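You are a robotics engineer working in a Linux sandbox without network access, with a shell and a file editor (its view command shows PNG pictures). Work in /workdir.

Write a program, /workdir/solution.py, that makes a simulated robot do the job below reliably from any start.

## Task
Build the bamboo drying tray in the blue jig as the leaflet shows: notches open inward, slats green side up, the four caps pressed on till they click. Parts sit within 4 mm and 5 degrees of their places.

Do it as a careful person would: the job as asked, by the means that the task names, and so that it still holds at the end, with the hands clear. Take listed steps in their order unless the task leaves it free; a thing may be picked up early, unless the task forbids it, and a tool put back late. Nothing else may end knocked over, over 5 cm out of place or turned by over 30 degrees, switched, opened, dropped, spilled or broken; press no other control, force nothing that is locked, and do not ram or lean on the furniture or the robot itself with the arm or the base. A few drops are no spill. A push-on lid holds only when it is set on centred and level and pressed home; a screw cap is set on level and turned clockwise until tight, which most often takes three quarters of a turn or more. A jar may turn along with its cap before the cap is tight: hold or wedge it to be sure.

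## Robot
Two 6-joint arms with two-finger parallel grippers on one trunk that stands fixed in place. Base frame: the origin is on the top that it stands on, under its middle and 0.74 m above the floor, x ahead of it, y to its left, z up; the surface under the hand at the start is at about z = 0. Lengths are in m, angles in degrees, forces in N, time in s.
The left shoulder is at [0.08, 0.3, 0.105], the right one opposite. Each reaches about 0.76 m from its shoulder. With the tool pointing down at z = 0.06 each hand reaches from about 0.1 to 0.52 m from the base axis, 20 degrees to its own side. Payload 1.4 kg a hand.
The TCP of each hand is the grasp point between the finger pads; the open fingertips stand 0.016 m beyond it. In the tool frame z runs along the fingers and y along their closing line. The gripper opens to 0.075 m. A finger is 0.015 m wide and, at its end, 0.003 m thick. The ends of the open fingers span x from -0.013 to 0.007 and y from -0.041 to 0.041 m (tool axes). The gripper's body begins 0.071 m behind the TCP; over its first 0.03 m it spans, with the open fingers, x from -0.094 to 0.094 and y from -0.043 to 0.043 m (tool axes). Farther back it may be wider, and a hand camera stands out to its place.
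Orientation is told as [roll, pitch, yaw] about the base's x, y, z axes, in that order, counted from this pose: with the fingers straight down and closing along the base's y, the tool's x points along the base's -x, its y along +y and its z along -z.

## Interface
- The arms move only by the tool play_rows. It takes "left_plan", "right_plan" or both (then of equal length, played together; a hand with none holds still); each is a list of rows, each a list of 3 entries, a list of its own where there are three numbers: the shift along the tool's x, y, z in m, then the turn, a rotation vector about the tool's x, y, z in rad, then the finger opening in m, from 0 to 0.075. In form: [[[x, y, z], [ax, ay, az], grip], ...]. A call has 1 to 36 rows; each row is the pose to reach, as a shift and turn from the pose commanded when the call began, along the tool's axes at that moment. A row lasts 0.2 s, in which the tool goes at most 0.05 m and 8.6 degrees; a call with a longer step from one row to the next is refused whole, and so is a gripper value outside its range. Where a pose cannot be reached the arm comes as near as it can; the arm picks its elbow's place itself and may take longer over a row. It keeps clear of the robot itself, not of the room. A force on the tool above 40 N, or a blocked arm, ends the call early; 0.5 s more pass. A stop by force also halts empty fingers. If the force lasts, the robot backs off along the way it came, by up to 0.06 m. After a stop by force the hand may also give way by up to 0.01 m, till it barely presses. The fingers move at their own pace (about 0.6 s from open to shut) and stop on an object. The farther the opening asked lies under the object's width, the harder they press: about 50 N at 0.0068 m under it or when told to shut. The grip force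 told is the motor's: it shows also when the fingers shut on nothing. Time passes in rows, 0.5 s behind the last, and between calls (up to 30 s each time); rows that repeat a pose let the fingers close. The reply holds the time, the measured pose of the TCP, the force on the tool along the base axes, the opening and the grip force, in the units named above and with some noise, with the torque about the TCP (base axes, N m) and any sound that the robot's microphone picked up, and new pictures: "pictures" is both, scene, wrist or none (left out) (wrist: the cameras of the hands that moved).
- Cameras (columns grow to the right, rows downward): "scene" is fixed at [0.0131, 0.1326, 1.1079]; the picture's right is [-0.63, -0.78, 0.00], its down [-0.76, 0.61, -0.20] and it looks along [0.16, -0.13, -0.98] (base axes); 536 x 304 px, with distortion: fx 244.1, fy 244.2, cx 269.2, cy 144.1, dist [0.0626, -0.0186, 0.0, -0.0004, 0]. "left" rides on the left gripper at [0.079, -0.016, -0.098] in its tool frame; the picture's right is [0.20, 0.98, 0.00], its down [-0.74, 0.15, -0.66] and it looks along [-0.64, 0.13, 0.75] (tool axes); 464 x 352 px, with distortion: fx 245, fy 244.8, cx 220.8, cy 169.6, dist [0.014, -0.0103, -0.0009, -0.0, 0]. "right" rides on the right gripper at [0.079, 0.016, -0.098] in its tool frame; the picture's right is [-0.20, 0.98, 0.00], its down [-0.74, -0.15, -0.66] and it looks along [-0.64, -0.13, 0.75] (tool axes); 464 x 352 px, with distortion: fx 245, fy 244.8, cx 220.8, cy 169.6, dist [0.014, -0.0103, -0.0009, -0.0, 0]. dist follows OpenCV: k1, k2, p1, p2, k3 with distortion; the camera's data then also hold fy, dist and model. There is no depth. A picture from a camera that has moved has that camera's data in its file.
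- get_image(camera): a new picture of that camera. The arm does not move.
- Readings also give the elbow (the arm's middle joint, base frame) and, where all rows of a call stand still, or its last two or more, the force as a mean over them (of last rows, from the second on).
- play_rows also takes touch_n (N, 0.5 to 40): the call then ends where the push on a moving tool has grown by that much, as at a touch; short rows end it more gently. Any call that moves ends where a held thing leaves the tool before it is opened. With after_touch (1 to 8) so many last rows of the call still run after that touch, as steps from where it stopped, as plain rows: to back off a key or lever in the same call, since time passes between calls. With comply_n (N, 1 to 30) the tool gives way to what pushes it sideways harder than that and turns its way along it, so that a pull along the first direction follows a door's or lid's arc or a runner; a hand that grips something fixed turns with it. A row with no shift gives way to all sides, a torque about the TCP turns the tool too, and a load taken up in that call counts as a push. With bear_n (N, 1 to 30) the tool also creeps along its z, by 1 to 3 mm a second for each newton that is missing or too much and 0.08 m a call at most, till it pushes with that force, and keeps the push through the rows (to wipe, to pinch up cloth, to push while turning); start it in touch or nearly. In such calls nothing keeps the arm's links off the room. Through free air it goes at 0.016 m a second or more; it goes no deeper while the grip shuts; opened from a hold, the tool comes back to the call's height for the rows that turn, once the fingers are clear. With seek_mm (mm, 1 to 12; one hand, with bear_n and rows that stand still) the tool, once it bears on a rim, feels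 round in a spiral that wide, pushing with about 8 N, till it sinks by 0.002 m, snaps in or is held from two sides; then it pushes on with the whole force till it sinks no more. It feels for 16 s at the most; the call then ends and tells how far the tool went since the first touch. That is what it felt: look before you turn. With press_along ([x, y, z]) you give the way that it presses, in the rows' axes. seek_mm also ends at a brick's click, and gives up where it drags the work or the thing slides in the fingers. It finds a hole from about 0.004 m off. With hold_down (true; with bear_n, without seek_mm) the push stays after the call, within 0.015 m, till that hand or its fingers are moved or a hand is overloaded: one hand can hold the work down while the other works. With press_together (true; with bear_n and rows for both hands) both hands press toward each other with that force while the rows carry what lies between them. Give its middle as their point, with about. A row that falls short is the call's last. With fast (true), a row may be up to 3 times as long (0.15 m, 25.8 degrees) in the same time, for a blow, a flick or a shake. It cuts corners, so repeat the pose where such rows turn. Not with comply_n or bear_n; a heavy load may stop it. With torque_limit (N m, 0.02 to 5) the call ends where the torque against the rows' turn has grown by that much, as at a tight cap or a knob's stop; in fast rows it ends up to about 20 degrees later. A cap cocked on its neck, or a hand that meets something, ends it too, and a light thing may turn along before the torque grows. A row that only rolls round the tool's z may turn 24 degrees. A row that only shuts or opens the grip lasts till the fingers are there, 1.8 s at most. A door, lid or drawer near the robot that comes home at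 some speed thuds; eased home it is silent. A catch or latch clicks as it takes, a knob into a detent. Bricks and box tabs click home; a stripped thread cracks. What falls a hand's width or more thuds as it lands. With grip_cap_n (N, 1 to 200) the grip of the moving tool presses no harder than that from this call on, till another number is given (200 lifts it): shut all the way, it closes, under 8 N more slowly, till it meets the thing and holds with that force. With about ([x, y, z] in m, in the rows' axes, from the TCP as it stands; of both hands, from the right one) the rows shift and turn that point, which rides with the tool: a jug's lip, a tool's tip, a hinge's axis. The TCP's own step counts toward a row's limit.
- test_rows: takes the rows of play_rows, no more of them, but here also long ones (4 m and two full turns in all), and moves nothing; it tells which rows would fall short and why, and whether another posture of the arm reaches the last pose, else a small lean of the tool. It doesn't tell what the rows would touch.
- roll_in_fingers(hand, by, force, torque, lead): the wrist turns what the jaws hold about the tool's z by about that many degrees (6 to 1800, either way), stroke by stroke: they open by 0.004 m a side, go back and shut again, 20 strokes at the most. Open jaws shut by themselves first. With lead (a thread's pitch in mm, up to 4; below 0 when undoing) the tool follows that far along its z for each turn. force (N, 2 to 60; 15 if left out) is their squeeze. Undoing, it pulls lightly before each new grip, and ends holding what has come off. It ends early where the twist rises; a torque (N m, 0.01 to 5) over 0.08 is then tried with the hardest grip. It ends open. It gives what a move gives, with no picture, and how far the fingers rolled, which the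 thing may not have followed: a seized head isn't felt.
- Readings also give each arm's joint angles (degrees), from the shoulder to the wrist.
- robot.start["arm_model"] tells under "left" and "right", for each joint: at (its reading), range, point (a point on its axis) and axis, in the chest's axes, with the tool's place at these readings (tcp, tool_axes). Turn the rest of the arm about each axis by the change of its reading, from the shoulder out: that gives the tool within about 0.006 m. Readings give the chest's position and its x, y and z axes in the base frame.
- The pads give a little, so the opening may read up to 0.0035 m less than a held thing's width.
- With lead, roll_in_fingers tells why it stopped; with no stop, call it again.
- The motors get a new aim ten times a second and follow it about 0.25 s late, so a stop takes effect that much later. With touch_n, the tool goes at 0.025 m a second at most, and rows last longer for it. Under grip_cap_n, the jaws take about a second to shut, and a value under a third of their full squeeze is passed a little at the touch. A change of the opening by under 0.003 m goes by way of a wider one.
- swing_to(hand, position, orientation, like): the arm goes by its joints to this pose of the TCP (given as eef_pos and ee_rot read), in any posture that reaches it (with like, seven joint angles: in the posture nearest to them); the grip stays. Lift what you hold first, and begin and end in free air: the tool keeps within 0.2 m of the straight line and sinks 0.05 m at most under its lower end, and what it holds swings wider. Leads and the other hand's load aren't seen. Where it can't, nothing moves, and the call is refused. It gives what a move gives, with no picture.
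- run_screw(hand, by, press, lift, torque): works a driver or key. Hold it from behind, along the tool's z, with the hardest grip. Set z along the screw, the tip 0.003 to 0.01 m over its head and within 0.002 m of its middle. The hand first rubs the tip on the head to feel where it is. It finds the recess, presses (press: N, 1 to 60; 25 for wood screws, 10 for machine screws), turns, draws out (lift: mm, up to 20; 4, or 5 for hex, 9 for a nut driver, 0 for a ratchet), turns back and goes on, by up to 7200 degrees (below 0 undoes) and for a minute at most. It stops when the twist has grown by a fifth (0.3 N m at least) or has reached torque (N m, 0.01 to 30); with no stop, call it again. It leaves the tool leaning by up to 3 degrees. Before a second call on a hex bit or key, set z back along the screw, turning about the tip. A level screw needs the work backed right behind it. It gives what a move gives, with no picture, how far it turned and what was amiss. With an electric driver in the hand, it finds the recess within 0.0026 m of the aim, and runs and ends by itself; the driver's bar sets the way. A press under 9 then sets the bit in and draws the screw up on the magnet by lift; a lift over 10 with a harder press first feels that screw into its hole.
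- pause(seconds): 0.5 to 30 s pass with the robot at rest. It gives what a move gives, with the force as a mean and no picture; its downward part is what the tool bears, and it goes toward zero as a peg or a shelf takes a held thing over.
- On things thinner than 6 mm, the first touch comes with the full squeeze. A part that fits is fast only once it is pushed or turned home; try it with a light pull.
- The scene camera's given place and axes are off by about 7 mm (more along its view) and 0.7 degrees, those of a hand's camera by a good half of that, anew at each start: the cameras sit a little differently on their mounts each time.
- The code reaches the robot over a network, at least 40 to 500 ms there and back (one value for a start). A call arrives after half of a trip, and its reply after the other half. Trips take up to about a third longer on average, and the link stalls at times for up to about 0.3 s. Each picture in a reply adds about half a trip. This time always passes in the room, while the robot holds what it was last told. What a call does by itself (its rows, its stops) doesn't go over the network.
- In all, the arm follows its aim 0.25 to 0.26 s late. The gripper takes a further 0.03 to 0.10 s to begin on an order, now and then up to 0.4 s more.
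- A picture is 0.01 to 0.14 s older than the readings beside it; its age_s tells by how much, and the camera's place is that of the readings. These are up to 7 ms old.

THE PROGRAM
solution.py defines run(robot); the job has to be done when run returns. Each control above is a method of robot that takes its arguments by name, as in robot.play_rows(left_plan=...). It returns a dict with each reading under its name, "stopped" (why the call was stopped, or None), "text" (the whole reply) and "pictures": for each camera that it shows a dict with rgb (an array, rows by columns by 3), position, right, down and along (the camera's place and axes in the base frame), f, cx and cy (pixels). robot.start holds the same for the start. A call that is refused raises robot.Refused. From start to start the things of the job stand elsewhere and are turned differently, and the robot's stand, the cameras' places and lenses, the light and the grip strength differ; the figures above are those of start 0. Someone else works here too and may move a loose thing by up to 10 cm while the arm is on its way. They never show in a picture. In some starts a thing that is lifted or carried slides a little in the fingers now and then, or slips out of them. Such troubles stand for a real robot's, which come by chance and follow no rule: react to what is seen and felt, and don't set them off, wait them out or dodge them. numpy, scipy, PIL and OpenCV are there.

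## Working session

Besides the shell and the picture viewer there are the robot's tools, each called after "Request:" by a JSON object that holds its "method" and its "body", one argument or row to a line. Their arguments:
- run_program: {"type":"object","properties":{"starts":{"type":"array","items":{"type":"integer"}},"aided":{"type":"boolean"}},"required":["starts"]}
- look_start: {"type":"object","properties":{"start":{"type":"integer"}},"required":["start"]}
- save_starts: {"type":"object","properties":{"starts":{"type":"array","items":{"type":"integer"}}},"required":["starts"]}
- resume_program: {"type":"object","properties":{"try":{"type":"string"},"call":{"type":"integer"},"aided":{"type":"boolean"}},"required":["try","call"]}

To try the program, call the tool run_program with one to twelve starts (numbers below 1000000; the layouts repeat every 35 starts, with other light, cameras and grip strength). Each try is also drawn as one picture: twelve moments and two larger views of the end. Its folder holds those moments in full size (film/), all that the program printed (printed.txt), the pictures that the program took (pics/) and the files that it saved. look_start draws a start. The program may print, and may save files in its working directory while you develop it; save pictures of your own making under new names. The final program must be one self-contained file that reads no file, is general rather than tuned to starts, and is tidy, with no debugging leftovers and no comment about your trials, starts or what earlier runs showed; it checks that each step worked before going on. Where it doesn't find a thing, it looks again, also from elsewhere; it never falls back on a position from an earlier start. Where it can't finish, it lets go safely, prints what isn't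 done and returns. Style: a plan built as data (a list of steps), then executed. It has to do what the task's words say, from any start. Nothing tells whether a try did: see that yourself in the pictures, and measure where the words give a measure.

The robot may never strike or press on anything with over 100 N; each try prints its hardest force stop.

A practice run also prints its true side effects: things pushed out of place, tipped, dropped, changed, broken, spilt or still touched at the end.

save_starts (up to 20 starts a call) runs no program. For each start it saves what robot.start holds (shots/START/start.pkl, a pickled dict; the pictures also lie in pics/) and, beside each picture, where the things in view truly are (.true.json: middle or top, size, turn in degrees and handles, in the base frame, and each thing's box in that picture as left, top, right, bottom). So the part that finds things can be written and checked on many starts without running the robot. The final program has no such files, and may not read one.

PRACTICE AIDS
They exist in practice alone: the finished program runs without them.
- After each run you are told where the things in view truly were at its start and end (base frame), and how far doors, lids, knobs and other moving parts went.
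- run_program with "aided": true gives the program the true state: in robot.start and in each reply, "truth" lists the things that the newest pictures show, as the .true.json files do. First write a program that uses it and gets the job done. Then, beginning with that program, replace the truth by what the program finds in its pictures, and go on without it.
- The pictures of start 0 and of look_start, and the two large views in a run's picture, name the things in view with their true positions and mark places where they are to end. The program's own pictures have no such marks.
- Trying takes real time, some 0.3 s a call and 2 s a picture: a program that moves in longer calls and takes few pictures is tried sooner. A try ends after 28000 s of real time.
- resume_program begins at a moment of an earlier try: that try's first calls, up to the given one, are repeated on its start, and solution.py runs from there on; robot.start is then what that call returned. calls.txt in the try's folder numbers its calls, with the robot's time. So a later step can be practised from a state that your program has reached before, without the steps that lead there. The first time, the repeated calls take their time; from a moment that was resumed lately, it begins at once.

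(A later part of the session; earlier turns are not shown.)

Request:
{"method": "run_program", "body": {
  "starts": [100,101,102,103,104,105,106,107,108,109,110,111]
}}

```text
start 100: the program ran to its end; ended at 1905 s after 456 calls; force stops 0; side effects: none; picture: runs/020_start100/film.png
truly, at the start (base frame, m): pinned foot batten middle [0.43, -0.051, 0.028], turned 7.0 degrees; notched rail middle [0.268, -0.267, 0.009], turned 0.0 degrees; brown cover strip middle [0.317, -0.361, 0.005], turned 3.0 degrees; pinned foot batten middle [0.485, -0.056, 0.028], turned -2.0 degrees; notched rail middle [0.137, -0.087, 0.009], turned 104.0 degrees; brown cover strip middle [0.326, -0.407, 0.005], turned 0.0 degrees; green bamboo slat middle [0.183, 0.216, 0.005], turned 5.0 degrees; green bamboo slat middle [0.231, 0.212, 0.005], turned 1.0 degrees; green bamboo slat middle [0.279, 0.231, 0.005], turned 0.0 degrees; green bamboo slat middle [0.055, 0.135, 0.005], turned 125.0 degrees; green bamboo slat middle [0.614, 0.269, 0.005], turned -10.0 degrees; green bamboo slat middle [0.484, 0.076, 0.005], turned -95.0 degrees; green bamboo slat middle [0.424, 0.223, 0.005], turned -5.0 degrees; green bamboo slat middle [0.527, 0.243, 0.005], turned -21.0 degrees; green bamboo slat middle [0.35, 0.245, 0.005], turned -160.0 degrees; bamboo pin cap middle [0.564, -0.318, 0.01], turned 115.0 degrees
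truly, at the end (base frame, m): pinned foot batten middle [0.283, 0.078, 0.04], turned 90.0 degrees; notched rail middle [0.211, -0.055, 0.035], turned -90.0 degrees; brown cover strip middle [0.211, -0.055, 0.051], turned 90.0 degrees; pinned foot batten middle [0.283, -0.187, 0.04], turned -90.0 degrees; notched rail middle [0.355, -0.054, 0.035], turned 90.0 degrees; brown cover strip middle [0.355, -0.055, 0.051], turned 90.0 degrees; green bamboo slat middle [0.283, -0.001, 0.041], turned 90.0 degrees; green bamboo slat middle [0.284, -0.055, 0.041], turned 91.0 degrees; green bamboo slat middle [0.283, -0.136, 0.041], turned 90.0 degrees; green bamboo slat middle [0.284, 0.026, 0.041], turned 90.0 degrees; green bamboo slat middle [0.284, 0.053, 0.041], turned -90.0 degrees; green bamboo slat middle [0.284, -0.028, 0.041], turned -89.0 degrees; green bamboo slat middle [0.284, -0.163, 0.041], turned 91.0 degrees; green bamboo slat middle [0.284, -0.082, 0.041], turned -89.0 degrees; green bamboo slat middle [0.284, -0.109, 0.041], turned -90.0 degrees; bamboo pin cap middle [0.355, 0.078, 0.065], turned -126.0 degrees
While trying to fit the slat at x = +0.000, y = +0.081 of the jig: the left arm was stopped: out of reach
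While trying to fit the slat at x = +0.000, y = +0.081 of the jig: the left arm was stopped: out of reach
While trying to fit the slat at x = +0.000, y = +0.108 of the jig: the slat did not come between the fingers
While trying to fit the slat at x = +0.000, y = +0.108 of the jig: the slat does not sit in the fingers as it was taken
While trying to fit the strip at x = +0.072, y = +0.000 of the jig: the right arm was stopped: stopped in row 11 (right hand): the held thing left the tool; the commanded pose is now the measured one
While trying to fit the strip at x = +0.072, y = +0.000 of the jig: the strip has slipped out of the fingers
While trying to fit the cap at x = +0.072, y = -0.132 of the jig: the cap lies otherwise than it did

start 101: the program ran to its end; ended at 1682 s after 395 calls; force stops 0; side effects: none; picture: runs/020_start101/film.png
truly, at the start (base frame, m): pinned foot batten middle [0.48, -0.241, 0.028], turned -13.0 degrees; notched rail middle [0.28, -0.398, 0.009], turned 3.0 degrees; brown cover strip middle [0.391, -0.515, 0.005], turned -1.0 degrees; pinned foot batten middle [0.541, -0.199, 0.028], turned 2.0 degrees; notched rail middle [0.362, -0.458, 0.009], turned 3.0 degrees; brown cover strip middle [0.387, -0.559, 0.005], turned -1.0 degrees; green bamboo slat middle [0.226, 0.097, 0.005], turned 9.0 degrees; green bamboo slat middle [0.268, 0.098, 0.005], turned 0.0 degrees; green bamboo slat middle [0.324, 0.054, 0.005], turned -2.0 degrees; green bamboo slat middle [0.366, 0.162, 0.005], turned 92.0 degrees; green bamboo slat middle [0.366, 0.059, 0.005], turned 3.0 degrees; green bamboo slat middle [0.121, 0.115, 0.005], turned -17.0 degrees; green bamboo slat middle [0.44, 0.001, 0.005], turned 31.0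 degrees; green bamboo slat middle [0.514, 0.105, 0.005], turned -5.0 degrees; green bamboo slat middle [0.572, 0.062, 0.005], turned -173.0 degrees; bamboo pin cap middle [0.701, -0.495, 0.01], turned -21.0 degrees
truly, at the end (base frame, m): pinned foot batten middle [0.332, -0.073, 0.04], turned -90.0 degrees; notched rail middle [0.26, -0.206, 0.035], turned -90.0 degrees; brown cover strip middle [0.405, -0.205, 0.051], turned 90.0 degrees; pinned foot batten middle [0.332, -0.337, 0.04], turned -90.0 degrees; notched rail middle [0.405, -0.205, 0.035], turned 90.0 degrees; brown cover strip middle [0.261, -0.206, 0.051], turned 90.0 degrees; green bamboo slat middle [0.334, -0.314, 0.041], turned -90.0 degrees; green bamboo slat middle [0.334, -0.287, 0.041], turned -90.0 degrees; green bamboo slat middle [0.334, -0.205, 0.041], turned -90.0 degrees; green bamboo slat middle [0.334, -0.26, 0.041], turned 90.0 degrees; green bamboo slat middle [0.334, -0.179, 0.041], turned -90.0 degrees; green bamboo slat middle [0.332, -0.125, 0.041], turned 90.0 degrees; green bamboo slat middle [0.334, -0.233, 0.041], turned -90.0 degrees; green bamboo slat middle [0.334, -0.151, 0.041], turned -90.0 degrees; green bamboo slat middle [0.333, -0.098, 0.041], turned -89.0 degrees; bamboo pin cap middle [0.26, -0.073, 0.065], turned 59.0 degrees

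start 102: the program ran to its end; ended at 2064 s after 417 calls; force stops 0; side effects: none; picture: runs/020_start102/film.png
truly, at the start (base frame, m): pinned foot batten middle [0.487, -0.061, 0.028], turned -176.0 degrees; notched rail middle [0.36, -0.292, 0.009], turned -3.0 degrees; brown cover strip middle [0.359, -0.413, 0.005], turned -2.0 degrees; pinned foot batten middle [0.549, -0.121, 0.028], turned 2.0 degrees; notched rail middle [0.405, -0.355, 0.009], turned 176.0 degrees; brown cover strip middle [0.376, -0.457, 0.005], turned 0.0 degrees; green bamboo slat middle [0.164, 0.175, 0.005], turned -130.0 degrees; green bamboo slat middle [0.268, 0.174, 0.005], turned -2.0 degrees; green bamboo slat middle [0.324, 0.17, 0.005], turned 4.0 degrees; green bamboo slat middle [0.373, 0.15, 0.005], turned -3.0 degrees; green bamboo slat middle [0.416, 0.183, 0.005], turned -3.0 degrees; green bamboo slat middle [0.453, 0.169, 0.005], turned 1.0 degrees; green bamboo slat middle [0.503, 0.158, 0.005], turned -2.0 degrees; green bamboo slat middle [0.545, 0.158, 0.005], turned 0.0 degrees; green bamboo slat middle [0.671, 0.257, 0.005], turned -109.0 degrees; bamboo pin cap middle [0.581, 0.066, 0.01], turned -77.0 degrees
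truly, at the end (base frame, m): pinned foot batten middle [0.332, 0.027, 0.04], turned 90.0 degrees; notched rail middle [0.405, -0.105, 0.035], turned 90.0 degrees; brown cover strip middle [0.261, -0.106, 0.051], turned 90.0 degrees; pinned foot batten middle [0.333, -0.237, 0.04], turned -90.0 degrees; notched rail middle [0.261, -0.105, 0.035], turned -90.0 degrees; brown cover strip middle [0.405, -0.106, 0.051], turned 90.0 degrees; green bamboo slat middle [0.334, 0.003, 0.041], turned 90.0 degrees; green bamboo slat middle [0.334, -0.213, 0.041], turned -90.0 degrees; green bamboo slat middle [0.334, -0.132, 0.041], turned -90.0 degrees; green bamboo slat middle [0.334, -0.105, 0.041], turned -90.0 degrees; green bamboo slat middle [0.334, -0.051, 0.041], turned 90.0 degrees; green bamboo slat middle [0.333, -0.186, 0.041], turned -90.0 degrees; green bamboo slat middle [0.334, -0.078, 0.041], turned 90.0 degrees; green bamboo slat middle [0.334, -0.159, 0.041], turned -90.0 degrees; green bamboo slat middle [0.334, -0.024, 0.041], turned -90.0 degrees; bamboo pin cap middle [0.404, 0.027, 0.065], turned -117.0 degrees
While trying to fit the slat at x = +0.000, y = -0.027 of the jig: the slat is not where it was

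start 103: the program ran to its end; ended at 1867 s after 437 calls; force stops 0; side effects: none; picture: runs/020_start103/film.png
truly, at the start (base frame, m): pinned foot batten middle [0.488, -0.002, 0.028], turned 4.0 degrees; notched rail middle [0.386, -0.188, 0.009], turned 0.0 degrees; brown cover strip middle [0.366, -0.294, 0.005], turned 1.0 degrees; pinned foot batten middle [0.555, 0.078, 0.028], turned -8.0 degrees; notched rail middle [0.479, -0.239, 0.009], turned 5.0 degrees; brown cover strip middle [0.318, -0.347, 0.005], turned -5.0 degrees; green bamboo slat middle [0.252, 0.262, 0.005], turned 12.0 degrees; green bamboo slat middle [0.167, 0.298, 0.005], turned 22.0 degrees; green bamboo slat middle [0.313, 0.261, 0.005], turned 5.0 degrees; green bamboo slat middle [0.364, 0.277, 0.005], turned 0.0 degrees; green bamboo slat middle [0.418, 0.28, 0.005], turned 1.0 degrees; green bamboo slat middle [0.459, 0.297, 0.005], turned 1.0 degrees; green bamboo slat middle [0.498, 0.247, 0.005], turned -5.0 degrees; green bamboo slat middle [0.569, 0.289, 0.005], turned 12.0 degrees; green bamboo slat middle [0.647, 0.304, 0.005], turned -25.0 degrees; bamboo pin cap middle [0.535, -0.131, 0.01], turned 53.0 degrees
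truly, at the end (base frame, m): pinned foot batten middle [0.331, 0.127, 0.04], turned 90.0 degrees; notched rail middle [0.26, -0.006, 0.035], turned -90.0 degrees; brown cover strip middle [0.404, -0.005, 0.051], turned 90.0 degrees; pinned foot batten middle [0.333, -0.137, 0.04], turned -90.0 degrees; notched rail middle [0.404, -0.005, 0.035], turned 90.0 degrees; brown cover strip middle [0.26, -0.005, 0.051], turned 90.0 degrees; green bamboo slat middle [0.333, -0.005, 0.041], turned 90.0 degrees; green bamboo slat middle [0.332, 0.076, 0.041], turned -89.0 degrees; green bamboo slat middle [0.333, 0.022, 0.041], turned 91.0 degrees; green bamboo slat middle [0.333, -0.032, 0.041], turned -90.0 degrees; green bamboo slat middle [0.333, -0.086, 0.041], turned 90.0 degrees; green bamboo slat middle [0.333, -0.113, 0.041], turned -90.0 degrees; green bamboo slat middle [0.334, -0.059, 0.041], turned -90.0 degrees; green bamboo slat middle [0.332, 0.049, 0.041], turned 90.0 degrees; green bamboo slat middle [0.332, 0.103, 0.041], turned -89.0 degrees; bamboo pin cap middle [0.261, -0.137, 0.065], turned 54.0 degrees
While trying to fit the batten at x = +0.000, y = -0.132 of the jig: the batten does not sit in the fingers as it was taken
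While trying to fit the slat at x = +0.000, y = +0.108 of the jig: the slat does not sit in the fingers as it was taken
While trying to fit the strip at x = -0.072, y = +0.000 of the jig: the strip does not sit in the fingers as it was taken

start 104: the program ran to its end; ended at 1863 s after 435 calls; force stops 0; side effects: none; picture: runs/020_start104/film.png
truly, at the start (base frame, m): pinned foot batten middle [0.489, -0.131, 0.028], turned 3.0 degrees; notched rail middle [0.362, -0.303, 0.009], turned -5.0 degrees; brown cover strip middle [0.384, -0.416, 0.005], turned 1.0 degrees; pinned foot batten middle [0.537, -0.053, 0.028], turned 1.0 degrees; notched rail middle [0.386, -0.361, 0.009], turned -3.0 degrees; brown cover strip middle [0.32, -0.494, 0.005], turned -164.0 degrees; green bamboo slat middle [0.236, 0.166, 0.005], turned -6.0 degrees; green bamboo slat middle [0.283, 0.159, 0.005], turned 6.0 degrees; green bamboo slat middle [0.327, 0.189, 0.005], turned 5.0 degrees; green bamboo slat middle [0.132, 0.016, 0.005], turned 176.0 degrees; green bamboo slat middle [0.586, -0.14, 0.005], turned 176.0 degrees; green bamboo slat middle [0.483, 0.092, 0.005], turned -12.0 degrees; green bamboo slat middle [0.39, 0.159, 0.005], turned -15.0 degrees; green bamboo slat middle [0.539, 0.189, 0.005], turned 0.0 degrees; green bamboo slat middle [0.622, 0.201, 0.005], turned -147.0 degrees; bamboo pin cap middle [0.576, -0.007, 0.01], turned -4.0 degrees
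truly, at the end (base frame, m): pinned foot batten middle [0.333, 0.028, 0.04], turned -90.0 degrees; notched rail middle [0.26, -0.104, 0.035], turned -90.0 degrees; brown cover strip middle [0.405, -0.104, 0.051], turned 90.0 degrees; pinned foot batten middle [0.333, -0.236, 0.04], turned -90.0 degrees; notched rail middle [0.405, -0.104, 0.035], turned 90.0 degrees; brown cover strip middle [0.261, -0.105, 0.051], turned -90.0 degrees; green bamboo slat middle [0.334, -0.131, 0.041], turned -90.0 degrees; green bamboo slat middle [0.334, -0.158, 0.041], turned -90.0 degrees; green bamboo slat middle [0.334, -0.104, 0.041], turned 90.0 degrees; green bamboo slat middle [0.334, -0.077, 0.041], turned -90.0 degrees; green bamboo slat middle [0.334, 0.004, 0.041], turned 89.0 degrees; green bamboo slat middle [0.334, -0.185, 0.041], turned -90.0 degrees; green bamboo slat middle [0.334, -0.212, 0.041], turned -90.0 degrees; green bamboo slat middle [0.334, -0.05, 0.041], turned 90.0 degrees; green bamboo slat middle [0.334, -0.023, 0.041], turned -90.0 degrees; bamboo pin cap middle [0.261, 0.028, 0.065], turned -64.0 degrees
While trying to fit the slat at x = +0.000, y = -0.108 of the jig: the slat is not seen in its place

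start 105: the program ran to its end; ended at 2187 s after 503 calls; force stops 0; side effects: none; picture: runs/020_start105/film.png
truly, at the start (base frame, m): pinned foot batten middle [0.38, -0.184, 0.028], turned 1.0 degrees; notched rail middle [0.281, -0.314, 0.009], turned 1.0 degrees; brown cover strip middle [0.182, -0.397, 0.005], turned -1.0 degrees; pinned foot batten middle [0.447, -0.053, 0.028], turned -178.0 degrees; notched rail middle [0.284, -0.356, 0.009], turned 0.0 degrees; brown cover strip middle [0.351, -0.47, 0.005], turned -10.0 degrees; green bamboo slat middle [0.153, 0.144, 0.005], turned 1.0 degrees; green bamboo slat middle [0.207, 0.181, 0.005], turned -6.0 degrees; green bamboo slat middle [0.003, 0.171, 0.005], turned 9.0 degrees; green bamboo slat middle [0.262, 0.181, 0.005], turned -1.0 degrees; green bamboo slat middle [0.313, 0.174, 0.005], turned 4.0 degrees; green bamboo slat middle [0.351, 0.15, 0.005], turned 3.0 degrees; green bamboo slat middle [0.39, 0.19, 0.005], turned -3.0 degrees; green bamboo slat middle [0.426, 0.16, 0.005], turned -1.0 degrees; green bamboo slat middle [0.572, 0.191, 0.005], turned 46.0 degrees; bamboo pin cap middle [0.434, -0.2, 0.01], turned 79.0 degrees
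truly, at the end (base frame, m): pinned foot batten middle [0.231, -0.236, 0.04], turned -90.0 degrees; notched rail middle [0.16, -0.105, 0.035], turned -90.0 degrees; brown cover strip middle [0.16, -0.105, 0.051], turned -90.0 degrees; pinned foot batten middle [0.233, 0.028, 0.04], turned -90.0 degrees; notched rail middle [0.304, -0.105, 0.035], turned 90.0 degrees; brown cover strip middle [0.304, -0.104, 0.051], turned 90.0 degrees; green bamboo slat middle [0.233, -0.024, 0.041], turned -90.0 degrees; green bamboo slat middle [0.232, -0.213, 0.041], turned -90.0 degrees; green bamboo slat middle [0.233, 0.002, 0.041], turned -90.0 degrees; green bamboo slat middle [0.234, -0.052, 0.041], turned 90.0 degrees; green bamboo slat middle [0.233, -0.132, 0.041], turned -90.0 degrees; green bamboo slat middle [0.233, -0.078, 0.041], turned 90.0 degrees; green bamboo slat middle [0.233, -0.105, 0.041], turned 90.0 degrees; green bamboo slat middle [0.232, -0.159, 0.041], turned -90.0 degrees; green bamboo slat middle [0.233, -0.186, 0.041], turned -90.0 degrees; bamboo pin cap middle [0.159, -0.236, 0.065], turned -62.0 degrees
While trying to fit the slat at x = +0.000, y = -0.081 of the jig: the slat lies otherwise than it did
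While trying to fit the strip at x = -0.072, y = +0.000 of the jig: the strip does not sit in the fingers as it was taken
While trying to fit the strip at x = -0.072, y = +0.000 of the jig: something is in the way of the strip
While trying to fit the strip at x = -0.072, y = +0.000 of the jig: the strip is not seen in its place
While trying to fit the strip at x = -0.072, y = +0.000 of the jig: the strip does not go in

start 106: the program ran to its end; ended at 2129 s after 492 calls; force stops 2, the hardest at 40 N; side effects: none; picture: runs/020_start106/film.png
truly, at the start (base frame, m): pinned foot batten middle [0.473, 0.016, 0.028], turned -5.0 degrees; notched rail middle [0.4, -0.203, 0.009], turned -2.0 degrees; brown cover strip middle [0.379, -0.314, 0.005], turned 1.0 degrees; pinned foot batten middle [0.528, 0.011, 0.028], turned 0.0 degrees; notched rail middle [0.39, -0.257, 0.009], turned -3.0 degrees; brown cover strip middle [0.363, -0.36, 0.005], turned -2.0 degrees; green bamboo slat middle [0.229, 0.254, 0.005], turned -1.0 degrees; green bamboo slat middle [0.279, 0.289, 0.005], turned -9.0 degrees; green bamboo slat middle [0.33, 0.253, 0.005], turned -2.0 degrees; green bamboo slat middle [0.365, 0.263, 0.005], turned -1.0 degrees; green bamboo slat middle [0.422, 0.253, 0.005], turned -2.0 degrees; green bamboo slat middle [0.141, 0.217, 0.005], turned -173.0 degrees; green bamboo slat middle [0.608, 0.128, 0.005], turned 174.0 degrees; green bamboo slat middle [0.502, 0.268, 0.005], turned 17.0 degrees; green bamboo slat middle [0.614, 0.377, 0.005], turned 126.0 degrees; bamboo pin cap middle [0.696, -0.232, 0.01], turned -121.0 degrees
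truly, at the end (base frame, m): pinned foot batten middle [0.333, 0.127, 0.04], turned 90.0 degrees; notched rail middle [0.405, -0.005, 0.035], turned 90.0 degrees; brown cover strip middle [0.405, -0.005, 0.051], turned 90.0 degrees; pinned foot batten middle [0.333, -0.137, 0.04], turned 90.0 degrees; notched rail middle [0.261, -0.006, 0.035], turned -90.0 degrees; brown cover strip middle [0.261, -0.006, 0.051], turned 90.0 degrees; green bamboo slat middle [0.334, 0.048, 0.041], turned -90.0 degrees; green bamboo slat middle [0.333, -0.005, 0.041], turned -90.0 degrees; green bamboo slat middle [0.334, -0.086, 0.041], turned 90.0 degrees; green bamboo slat middle [0.334, -0.113, 0.041], turned -90.0 degrees; green bamboo slat middle [0.334, -0.06, 0.041], turned -89.0 degrees; green bamboo slat middle [0.334, 0.075, 0.041], turned 90.0 degrees; green bamboo slat middle [0.334, 0.102, 0.041], turned -90.0 degrees; green bamboo slat middle [0.334, -0.032, 0.041], turned 90.0 degrees; green bamboo slat middle [0.334, 0.021, 0.041], turned 90.0 degrees; bamboo pin cap middle [0.405, 0.127, 0.065], turned 2.0 degrees
While trying to fit the slat at x = +0.000, y = +0.108 of the jig: the slat lies otherwise than it did
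While trying to fit the slat at x = +0.000, y = +0.108 of the jig: the slat did not come between the fingers
While trying to fit the slat at x = +0.000, y = +0.108 of the jig: the left arm was stopped: stopped in row 15 (left hand): the force on the tool passed its limit at 40 N (the readings are from after the stop); the commanded pose is now the measured one
While trying to fit the slat at x = +0.000, y = +0.108 of the jig: the left arm was stopped: stopped in row 10 (left hand): the force on the tool passed its limit at 40 N (the readings are from after the stop); the commanded pose is now the measured one
While trying to fit the slat at x = +0.000, y = +0.108 of the jig: the slat did not come between the fingers
While trying to fit the slat at x = +0.000, y = +0.108 of the jig: the slat is not seen in its place

start 107: the program ran to its end; ended at 1878 s after 435 calls; force stops 0; side effects: none; picture: runs/020_start107/film.png
truly, at the start (base frame, m): pinned foot batten middle [0.439, 0.184, 0.028], turned 11.0 degrees; notched rail middle [0.283, -0.199, 0.009], turned -1.0 degrees; brown cover strip middle [0.39, -0.311, 0.005], turned -2.0 degrees; pinned foot batten middle [0.498, 0.033, 0.028], turned 1.0 degrees; notched rail middle [0.384, -0.263, 0.009], turned 1.0 degrees; brown cover strip middle [0.376, -0.357, 0.005], turned 0.0 degrees; green bamboo slat middle [0.239, 0.287, 0.005], turned -6.0 degrees; green bamboo slat middle [0.279, 0.263, 0.005], turned 0.0 degrees; green bamboo slat middle [0.327, 0.289, 0.005], turned 5.0 degrees; green bamboo slat middle [0.371, 0.303, 0.005], turned -1.0 degrees; green bamboo slat middle [0.137, 0.184, 0.005], turned 174.0 degrees; green bamboo slat middle [0.548, 0.086, 0.005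], turned -3.0 degrees; green bamboo slat middle [0.5, 0.285, 0.005], turned 0.0 degrees; green bamboo slat middle [0.542, 0.269, 0.005], turned 2.0 degrees; green bamboo slat middle [0.598, 0.334, 0.005], turned -180.0 degrees; bamboo pin cap middle [0.571, -0.088, 0.01], turned 10.0 degrees
truly, at the end (base frame, m): pinned foot batten middle [0.333, -0.137, 0.04], turned 90.0 degrees; notched rail middle [0.26, -0.005, 0.035], turned -90.0 degrees; brown cover strip middle [0.405, -0.004, 0.051], turned 90.0 degrees; pinned foot batten middle [0.333, 0.128, 0.04], turned 90.0 degrees; notched rail middle [0.405, -0.004, 0.035], turned 90.0 degrees; brown cover strip middle [0.261, -0.004, 0.051], turned 90.0 degrees; green bamboo slat middle [0.334, -0.032, 0.041], turned -90.0 degrees; green bamboo slat middle [0.334, -0.086, 0.041], turned 90.0 degrees; green bamboo slat middle [0.334, 0.022, 0.041], turned -90.0 degrees; green bamboo slat middle [0.333, -0.005, 0.041], turned -90.0 degrees; green bamboo slat middle [0.332, 0.076, 0.041], turned -90.0 degrees; green bamboo slat middle [0.334, 0.049, 0.041], turned 90.0 degrees; green bamboo slat middle [0.333, -0.112, 0.041], turned -90.0 degrees; green bamboo slat middle [0.334, -0.059, 0.041], turned 90.0 degrees; green bamboo slat middle [0.334, 0.103, 0.041], turned 90.0 degrees; bamboo pin cap middle [0.405, 0.128, 0.065], turned 71.0 degrees
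While trying to fit the rail at x = -0.072, y = +0.000 of the jig: the rail does not sit in the fingers as it was taken
While trying to fit the slat at x = +0.000, y = +0.108 of the jig: the slat does not sit in the fingers as it was taken

start 108: the program ran to its end; ended at 2301 s after 507 calls; force stops 0; side effects: none; picture: runs/020_start108/film.png
truly, at the start (base frame, m): pinned foot batten middle [0.505, -0.303, 0.028], turned -1.0 degrees; notched rail middle [0.397, -0.505, 0.009], turned 1.0 degrees; brown cover strip middle [0.418, -0.591, 0.005], turned 0.0 degrees; pinned foot batten middle [0.596, -0.24, 0.028], turned -5.0 degrees; notched rail middle [0.247, -0.546, 0.009], turned -1.0 degrees; brown cover strip middle [0.397, -0.681, 0.005], turned -19.0 degrees; green bamboo slat middle [0.234, -0.065, 0.005], turned -3.0 degrees; green bamboo slat middle [0.276, -0.041, 0.005], turned -4.0 degrees; green bamboo slat middle [0.061, -0.12, 0.005], turned 170.0 degrees; green bamboo slat middle [0.337, -0.054, 0.005], turned 19.0 degrees; green bamboo slat middle [0.414, -0.031, 0.005], turned -3.0 degrees; green bamboo slat middle [0.451, -0.035, 0.005], turned 1.0 degrees; green bamboo slat middle [0.491, -0.046, 0.005], turned -7.0 degrees; green bamboo slat middle [0.565, -0.036, 0.005], turned 7.0 degrees; green bamboo slat middle [0.718, -0.01, 0.005], turned -129.0 degrees; bamboo pin cap middle [0.596, -0.368, 0.01], turned -42.0 degrees
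truly, at the end (base frame, m): pinned foot batten middle [0.332, -0.173, 0.04], turned -90.0 degrees; notched rail middle [0.261, -0.306, 0.035], turned -90.0 degrees; brown cover strip middle [0.404, -0.305, 0.051], turned -90.0 degrees; pinned foot batten middle [0.333, -0.437, 0.04], turned -90.0 degrees; notched rail middle [0.405, -0.306, 0.035], turned 90.0 degrees; brown cover strip middle [0.26, -0.305, 0.051], turned -90.0 degrees; green bamboo slat middle [0.334, -0.306, 0.041], turned -90.0 degrees; green bamboo slat middle [0.334, -0.333, 0.041], turned -90.0 degrees; green bamboo slat middle [0.333, -0.225, 0.041], turned 90.0 degrees; green bamboo slat middle [0.334, -0.36, 0.041], turned -90.0 degrees; green bamboo slat middle [0.333, -0.387, 0.041], turned -90.0 degrees; green bamboo slat middle [0.334, -0.414, 0.041], turned -90.0 degrees; green bamboo slat middle [0.334, -0.279, 0.041], turned -90.0 degrees; green bamboo slat middle [0.334, -0.252, 0.041], turned 90.0 degrees; green bamboo slat middle [0.334, -0.198, 0.041], turned -90.0 degrees; bamboo pin cap middle [0.404, -0.174, 0.065], turned 99.0 degrees
While trying to fit the batten at x = +0.000, y = -0.132 of the jig: the batten does not sit in the fingers as it was taken
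While trying to fit the slat at x = +0.000, y = +0.081 of the jig: the slat does not sit in the fingers as it was taken
While trying to fit the cap at x = +0.072, y = +0.132 of the jig: the cap is not where it was
While trying to fit the cap at x = +0.072, y = +0.132 of the jig: the cap lies otherwise than it did
While trying to fit the cap at x = +0.072, y = +0.132 of the jig: the cap has to be looked for where it was laid down

start 109: the program ran to its end; ended at 2150 s after 476 calls; force stops 0; side effects: none; picture: runs/020_start109/film.png
truly, at the start (base frame, m): pinned foot batten middle [0.43, -0.028, 0.028], turned 3.0 degrees; notched rail middle [0.326, -0.263, 0.009], turned -1.0 degrees; brown cover strip middle [0.319, -0.362, 0.005], turned 1.0 degrees; pinned foot batten middle [0.487, -0.025, 0.028], turned 0.0 degrees; notched rail middle [0.283, -0.313, 0.009], turned -2.0 degrees; brown cover strip middle [0.286, -0.41, 0.005], turned 3.0 degrees; green bamboo slat middle [0.136, 0.047, 0.005], turned 7.0 degrees; green bamboo slat middle [0.226, 0.234, 0.005], turned 2.0 degrees; green bamboo slat middle [0.274, 0.211, 0.005], turned -1.0 degrees; green bamboo slat middle [0.323, 0.216, 0.005], turned -4.0 degrees; green bamboo slat middle [0.364, 0.218, 0.005], turned 5.0 degrees; green bamboo slat middle [0.424, 0.215, 0.005], turned -16.0 degrees; green bamboo slat middle [0.48, 0.099, 0.005], turned -90.0 degrees; green bamboo slat middle [0.49, 0.263, 0.005], turned -9.0 degrees; green bamboo slat middle [0.596, 0.277, 0.005], turned 53.0 degrees; bamboo pin cap middle [0.561, -0.006, 0.01], turned 133.0 degrees
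truly, at the end (base frame, m): pinned foot batten middle [0.283, 0.078, 0.04], turned 90.0 degrees; notched rail middle [0.355, -0.054, 0.035], turned 90.0 degrees; brown cover strip middle [0.211, -0.055, 0.051], turned 90.0 degrees; pinned foot batten middle [0.282, -0.187, 0.04], turned -90.0 degrees; notched rail middle [0.211, -0.055, 0.035], turned -90.0 degrees; brown cover strip middle [0.355, -0.054, 0.051], turned 90.0 degrees; green bamboo slat middle [0.284, 0.053, 0.041], turned 90.0 degrees; green bamboo slat middle [0.284, 0.027, 0.041], turned 90.0 degrees; green bamboo slat middle [0.284, -0.081, 0.041], turned 90.0 degrees; green bamboo slat middle [0.284, -0.109, 0.041], turned 90.0 degrees; green bamboo slat middle [0.284, -0.054, 0.041], turned 90.0 degrees; green bamboo slat middle [0.284, -0.136, 0.041], turned 90.0 degrees; green bamboo slat middle [0.284, -0.027, 0.041], turned -90.0 degrees; green bamboo slat middle [0.284, -0.162, 0.041], turned 90.0 degrees; green bamboo slat middle [0.284, -0.001, 0.041], turned 90.0 degrees; bamboo pin cap middle [0.355, 0.078, 0.065], turned 173.0 degrees
While trying to fit the batten at x = +0.000, y = +0.132 of the jig: the batten does not go in
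While trying to fit the rail at x = +0.072, y = +0.000 of the jig: the rail does not go in
While trying to fit the slat at x = +0.000, y = +0.108 of the jig: the slat is not seen in its place

start 110: the program ran to its end; ended at 2226 s after 500 calls; force stops 0; side effects: none; picture: runs/020_start110/film.png
truly, at the start (base frame, m): pinned foot batten middle [0.416, 0.006, 0.028], turned 178.0 degrees; notched rail middle [0.326, -0.251, 0.009], turned 0.0 degrees; brown cover strip middle [0.329, -0.358, 0.005], turned -1.0 degrees; pinned foot batten middle [0.51, -0.039, 0.028], turned 153.0 degrees; notched rail middle [0.337, -0.296, 0.009], turned -2.0 degrees; brown cover strip middle [0.448, -0.414, 0.005], turned 177.0 degrees; green bamboo slat middle [0.092, 0.076, 0.005], turned -16.0 degrees; green bamboo slat middle [0.208, 0.238, 0.005], turned -25.0 degrees; green bamboo slat middle [0.272, 0.213, 0.005], turned 1.0 degrees; green bamboo slat middle [0.318, 0.216, 0.005], turned 0.0 degrees; green bamboo slat middle [0.364, 0.215, 0.005], turned 4.0 degrees; green bamboo slat middle [0.401, 0.213, 0.005], turned -1.0 degrees; green bamboo slat middle [0.609, 0.297, 0.005], turned 163.0 degrees; green bamboo slat middle [0.471, 0.253, 0.005], turned -13.0 degrees; green bamboo slat middle [0.532, 0.254, 0.005], turned -3.0 degrees; bamboo pin cap middle [0.475, 0.104, 0.01], turned 8.0 degrees
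truly, at the end (base frame, m): pinned foot batten middle [0.282, 0.077, 0.04], turned -90.0 degrees; notched rail middle [0.21, -0.056, 0.035], turned -90.0 degrees; brown cover strip middle [0.21, -0.055, 0.051], turned 90.0 degrees; pinned foot batten middle [0.282, -0.188, 0.04], turned 90.0 degrees; notched rail middle [0.355, -0.055, 0.035], turned 90.0 degrees; brown cover strip middle [0.355, -0.056, 0.051], turned -90.0 degrees; green bamboo slat middle [0.284, 0.052, 0.041], turned 91.0 degrees; green bamboo slat middle [0.284, -0.002, 0.041], turned 91.0 degrees; green bamboo slat middle [0.284, -0.029, 0.041], turned 91.0 degrees; green bamboo slat middle [0.284, -0.163, 0.041], turned -89.0 degrees; green bamboo slat middle [0.283, -0.109, 0.041], turned 91.0 degrees; green bamboo slat middle [0.284, -0.083, 0.041], turned 91.0 degrees; green bamboo slat middle [0.283, 0.025, 0.041], turned 91.0 degrees; green bamboo slat middle [0.282, -0.056, 0.041], turned -89.0 degrees; green bamboo slat middle [0.283, -0.137, 0.041], turned 91.0 degrees; bamboo pin cap middle [0.21, 0.076, 0.065], turned -32.0 degrees
While trying to fit the rail at x = +0.072, y = +0.000 of the jig: the rail lies otherwise than it did
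While trying to fit the cap at x = +0.072, y = -0.132 of the jig: the cap did not click
While trying to fit the cap at x = +0.072, y = -0.132 of the jig: the cap does not go in

start 111: the program ran to its end; ended at 982 s after 212 calls; force stops 10, the hardest at 40 N; side effects: none; picture: runs/020_start111/film.png
truly, at the start (base frame, m): pinned foot batten middle [0.492, -0.003, 0.028], turned 1.0 degrees; notched rail middle [0.365, -0.21, 0.009], turned -1.0 degrees; brown cover strip middle [0.334, -0.303, 0.005], turned -3.0 degrees; pinned foot batten middle [0.543, 0.017, 0.028], turned -4.0 degrees; notched rail middle [0.376, -0.253, 0.009], turned 0.0 degrees; brown cover strip middle [0.379, -0.357, 0.005], turned -1.0 degrees; green bamboo slat middle [0.231, 0.281, 0.005], turned 1.0 degrees; green bamboo slat middle [0.308, 0.286, 0.005], turned 9.0 degrees; green bamboo slat middle [0.115, 0.117, 0.005], turned 153.0 degrees; green bamboo slat middle [0.367, 0.278, 0.005], turned -173.0 degrees; green bamboo slat middle [0.408, 0.263, 0.005], turned 1.0 degrees; green bamboo slat middle [0.47, 0.22, 0.005], turned 155.0 degrees; green bamboo slat middle [0.711, 0.289, 0.005], turned 122.0 degrees; green bamboo slat middle [0.542, 0.257, 0.005], turned -2.0 degrees; green bamboo slat middle [0.601, 0.301, 0.005], turned -1.0 degrees; bamboo pin cap middle [0.502, -0.156, 0.01], turned 34.0 degrees
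truly, at the end (base frame, m): pinned foot batten middle [0.332, 0.127, 0.04], turned 90.0 degrees; notched rail middle [0.404, -0.004, 0.035], turned 90.0 degrees; brown cover strip middle [0.334, -0.303, 0.005], turned -3.0 degrees; pinned foot batten middle [0.331, -0.137, 0.04], turned 90.0 degrees; notched rail middle [0.532, -0.051, 0.009], turned 108.0 degrees; brown cover strip middle [0.379, -0.357, 0.005], turned -1.0 degrees; green bamboo slat middle [0.231, 0.281, 0.005], turned 1.0 degrees; green bamboo slat middle [0.308, 0.286, 0.005], turned 9.0 degrees; green bamboo slat middle [0.115, 0.117, 0.005], turned 153.0 degrees; green bamboo slat middle [0.367, 0.278, 0.005], turned -173.0 degrees; green bamboo slat middle [0.408, 0.263, 0.005], turned 1.0 degrees; green bamboo slat middle [0.47, 0.22, 0.005], turned 155.0 degrees; green bamboo slat middle [0.711, 0.289, 0.005], turned 122.0 degrees; green bamboo slat middle [0.542, 0.257, 0.005], turned -2.0 degrees; green bamboo slat middle [0.601, 0.301, 0.005], turned -1.0 degrees; bamboo pin cap middle [0.502, -0.156, 0.01], turned 34.0 degrees
tool passed its limit at 40 N (the readings are from after the stop); the commanded pose is now the measured one
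While trying to fit the rail at x = -0.072, y = +0.000 of the jig: the right arm was stopped: held back by something
While trying to fit the rail at x = -0.072, y = +0.000 of the jig: the right arm was stopped: held back by something
While trying to fit the rail at x = -0.072, y = +0.000 of the jig: the right arm was stopped: held back by something
While trying to fit the rail at x = -0.072, y = +0.000 of the jig: the right arm was stopped: stopped in row 5 (right hand): the force on the tool passed its limit at 40 N (the readings are from after the stop); the commanded pose is now the measured one
While trying to fit the rail at x = -0.072, y = +0.000 of the jig: the right arm was stopped: stopped in row 6 (right hand): the force on the tool passed its limit at 40 N (the readings are from after the stop); the commanded pose is now the measured one
While trying to fit the rail at x = -0.072, y = +0.000 of the jig: the right arm was stopped: held back by something
While trying to fit the rail at x = -0.072, y = +0.000 of the jig: the right arm was stopped: stopped in row 7 (right hand): the force on the tool passed its limit at 40 N (the readings are from after the stop); the commanded pose is now the measured one
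While trying to fit the rail at x = -0.072, y = +0.000 of the jig: the right arm was stopped: held back by something
Not done: fit the rail at x = -0.072, y = +0.000 of the jig
Not done: check the rails
Not done: fit the slat at x = +0.000, y = -0.108 of the jig
Not done: fit the slat at x = +0.000, y = -0.081 of the jig
Not done: fit the slat at x = +0.000, y = -0.054 of the jig
Not done: fit the slat at x = +0.000, y = -0.027 of the jig
Not done: fit the slat at x = +0.000, y = +0.000 of the jig
Not done: fit the slat at x = +0.000, y = +0.027 of the jig
Not done: fit the slat at x = +0.000, y = +0.054 of the jig
Not done: fit the slat at x = +0.000, y = +0.081 of the jig
Not done: fit the slat at x = +0.000, y = +0.108 of the jig
Not done: check the slats
Not done: fit the strip at x = +0.072, y = +0.000 of the jig
Not done: fit the strip at x = -0.072, y = +0.000 of the jig
Not done: check the strips
Not done: fit the cap at x = +0.072, y = -0.132 of the jig
Not done: fit the cap at x = -0.072, y = -0.132 of the jig
Not done: fit the cap at x = +0.072, y = +0.132 of the jig
Not done: fit the cap at x = -0.072, y = +0.132 of the jig
```

```bash
cd /workdir; cut -c1-210 runs/020_start111/printed.txt | head -30; ls runs/020_start111/film runs/020_start111/pics | tail -50 | tr '\n' ' '; tail -90 runs/020_start111/calls.txt | tr '\n' ';' | cut -c1-2500
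```

```text
While trying to fit the batten at x = +0.000, y = -0.132 of the jig: the right arm was stopped: stopped in row 19 (right hand): the force on the tool passed its limit at 40 N (the readings are from after the st
While trying to fit the rail at x = -0.072, y = +0.000 of the jig: the right arm was stopped: held back by something
While trying to fit the rail at x = -0.072, y = +0.000 of the jig: the right arm was stopped: stopped in row 11 (right hand): the force on the tool passed its limit at 40 N (the readings are from after the stop
While trying to fit the rail at x = -0.072, y = +0.000 of the jig: the right arm was stopped: held back by something
While trying to fit the rail at x = -0.072, y = +0.000 of the jig: the right arm was stopped: stopped in row 11 (right hand): the force on the tool passed its limit at 40 N (the readings are from after the stop
While trying to fit the rail at x = -0.072, y = +0.000 of the jig: the right arm was stopped: held back by something
While trying to fit the rail at x = -0.072, y = +0.000 of the jig: the right arm was stopped: held back by something
While trying to fit the rail at x = -0.072, y = +0.000 of the jig: the right arm was stopped: stopped in row 8 (right hand): the force on the tool passed its limit at 40 N (the readings are from after the stop)
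While trying to fit the rail at x = -0.072, y = +0.000 of the jig: the right arm was stopped: held back by something
While trying to fit the rail at x = -0.072, y = +0.000 of the jig: the right arm was stopped: held back by something
While trying to fit the rail at x = -0.072, y = +0.000 of the jig: the right arm was stopped: held back by something
While trying to fit the rail at x = -0.072, y = +0.000 of the jig: the right arm was stopped: stopped in row 5 (right hand): the force on the tool passed its limit at 40 N (the readings are from after the stop)
While trying to fit the rail at x = -0.072, y = +0.000 of the jig: the right arm was stopped: stopped in row 7 (right hand): the force on the tool passed its limit at 40 N (the readings are from after the stop)
While trying to fit the rail at x = -0.072, y = +0.000 of the jig: the right arm was stopped: held back by something
While trying to fit the rail at x = -0.072, y = +0.000 of the jig: the right arm was stopped: held back by something
While trying to fit the rail at x = -0.072, y = +0.000 of the jig: the right arm was stopped: held back by something
While trying to fit the rail at x = -0.072, y = +0.000 of the jig: the right arm was stopped: stopped in row 5 (right hand): the force on the tool passed its limit at 40 N (the readings are from after the stop)
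While trying to fit the rail at x = -0.072, y = +0.000 of the jig: the right arm was stopped: stopped in row 6 (right hand): the force on the tool passed its limit at 40 N (the readings are from after the stop)
While trying to fit the rail at x = -0.072, y = +0.000 of the jig: the right arm was stopped: held back by something
While trying to fit the rail at x = -0.072, y = +0.000 of the jig: the right arm was stopped: stopped in row 7 (right hand): the force on the tool passed its limit at 40 N (the readings are from after the stop)
While trying to fit the rail at x = -0.072, y = +0.000 of the jig: the right arm was stopped: held back by something
Not done: fit the rail at x = -0.072, y = +0.000 of the jig
Not done: check the rails
Not done: fit the slat at x = +0.000, y = -0.108 of the jig
Not done: fit the slat at x = +0.000, y = -0.081 of the jig
Not done: fit the slat at x = +0.000, y = -0.054 of the jig
Not done: fit the slat at x = +0.000, y = -0.027 of the jig
Not done: fit the slat at x = +0.000, y = +0.000 of the jig
Not done: fit the slat at x = +0.000, y = +0.027 of the jig
Not done: fit the slat at x = +0.000, y = +0.054 of the jig
207_left.json 207_left.png 208_left.json 208_left.png 209_left.json 209_left.png 211_left.json 211_left.png 216_right.json 216_right.png 218_right.json 218_right.png 220_right.json 220_right.png 225_left.json 225_left.png 226_left.json 226_left.png 231_left.json 231_left.png 232_left.json 232_left.png 233_left.json 233_left.png 235_left.json 235_left.png 236_left.json 236_left.png 237_left.json 237_left.png 242_left.json 242_left.png 243_left.json 243_left.png 244_left.json 244_left.png 246_left.json 246_left.png 247_left.json 247_left.png 248_left.json 248_left.png 253_left.json 253_left.png 254_left.json 254_left.png 255_left.json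 255_left.png 257_left.json 257_left.png 123 603.2 s play_rows;124 611.5 s play_rows;125 612.7 s play_rows;126 617.8 s play_rows;127 622.6 s play_rows;128 625.3 s play_rows;129 627.0 s play_rows;130 630.0 s play_rows;131 637.8 s play_rows;132 642.7 s play_rows;133 644.6 s play_rows;134 647.3 s play_rows;135 655.8 s play_rows;136 660.3 s play_rows;137 668.3 s play_rows;138 669.2 s swing_to;139 674.3 s play_rows;140 675.4 s swing_to;141 678.3 s play_rows;142 679.3 s swing_to;143 682.4 s play_rows;144 683.4 s swing_to;145 689.4 s play_rows;146 690.4 s swing_to;147 696.7 s play_rows;148 697.7 s swing_to;149 706.7 s play_rows;150 712.5 s play_rows;151 713.5 s swing_to;152 716.4 s play_rows;153 717.4 s swing_to;154 720.4 s play_rows;155 721.4 s swing_to;156 730.4 s play_rows;157 733.7 s play_rows;158 741.9 s play_rows;159 745.4 s play_rows;160 750.2 s play_rows;161 755.2 s play_rows;162 758.1 s play_rows;163 759.8 s play_rows;164 762.5 s play_rows;165 769.9 s play_rows;166 774.8 s play_rows;167 776.9 s play_rows;168 779.2 s play_rows;169 788.5 s play_rows;170 792.2 s play_rows;171 800.1 s play_rows;172 803.9 s play_rows;173 804.9 s swing_to;174 808.0 s play_rows;175 809.1 s swing_to;176 815.5 s play_rows;177 816.5 s swing_to;178 825.6 s play_rows;179 828.3 s play_rows;180 836.5 s play_rows;181 841.0 s play_rows;182 845.8 s play_rows;183 850.8 s play_rows;184 853.5 s play_rows;185 855.2 s play_rows;186 858.2 s play_rows;187 866.6 s play_rows;188 875.5 s play_rows;189 878.2 s play_rows;190 880.9 s play_rows;191 889.6 s play_rows;192 894.8 s play_rows;193 899.8 s play_rows;194 902.3 s play_rows;195 904.0 s play_rows;196 906.8 s play_rows;197 915.1 s play_rows;198 921.1 s play_rows;199 923.8 s play_rows;200 926.1 s play_rows;201 934.1 s play_rows;202 938.9 s play_rows;203 943.9 s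 play_rows;204 946.4 s play_rows;205 948.1 s play_rows;206 950.9 s play_rows;207 959.3 s play_rows;208 965.0 s play_rows;209 967.8 s play_rows;210 970.1 s play_rows;211 978.3 s play_rows;212 982.0 s play_rows;
```

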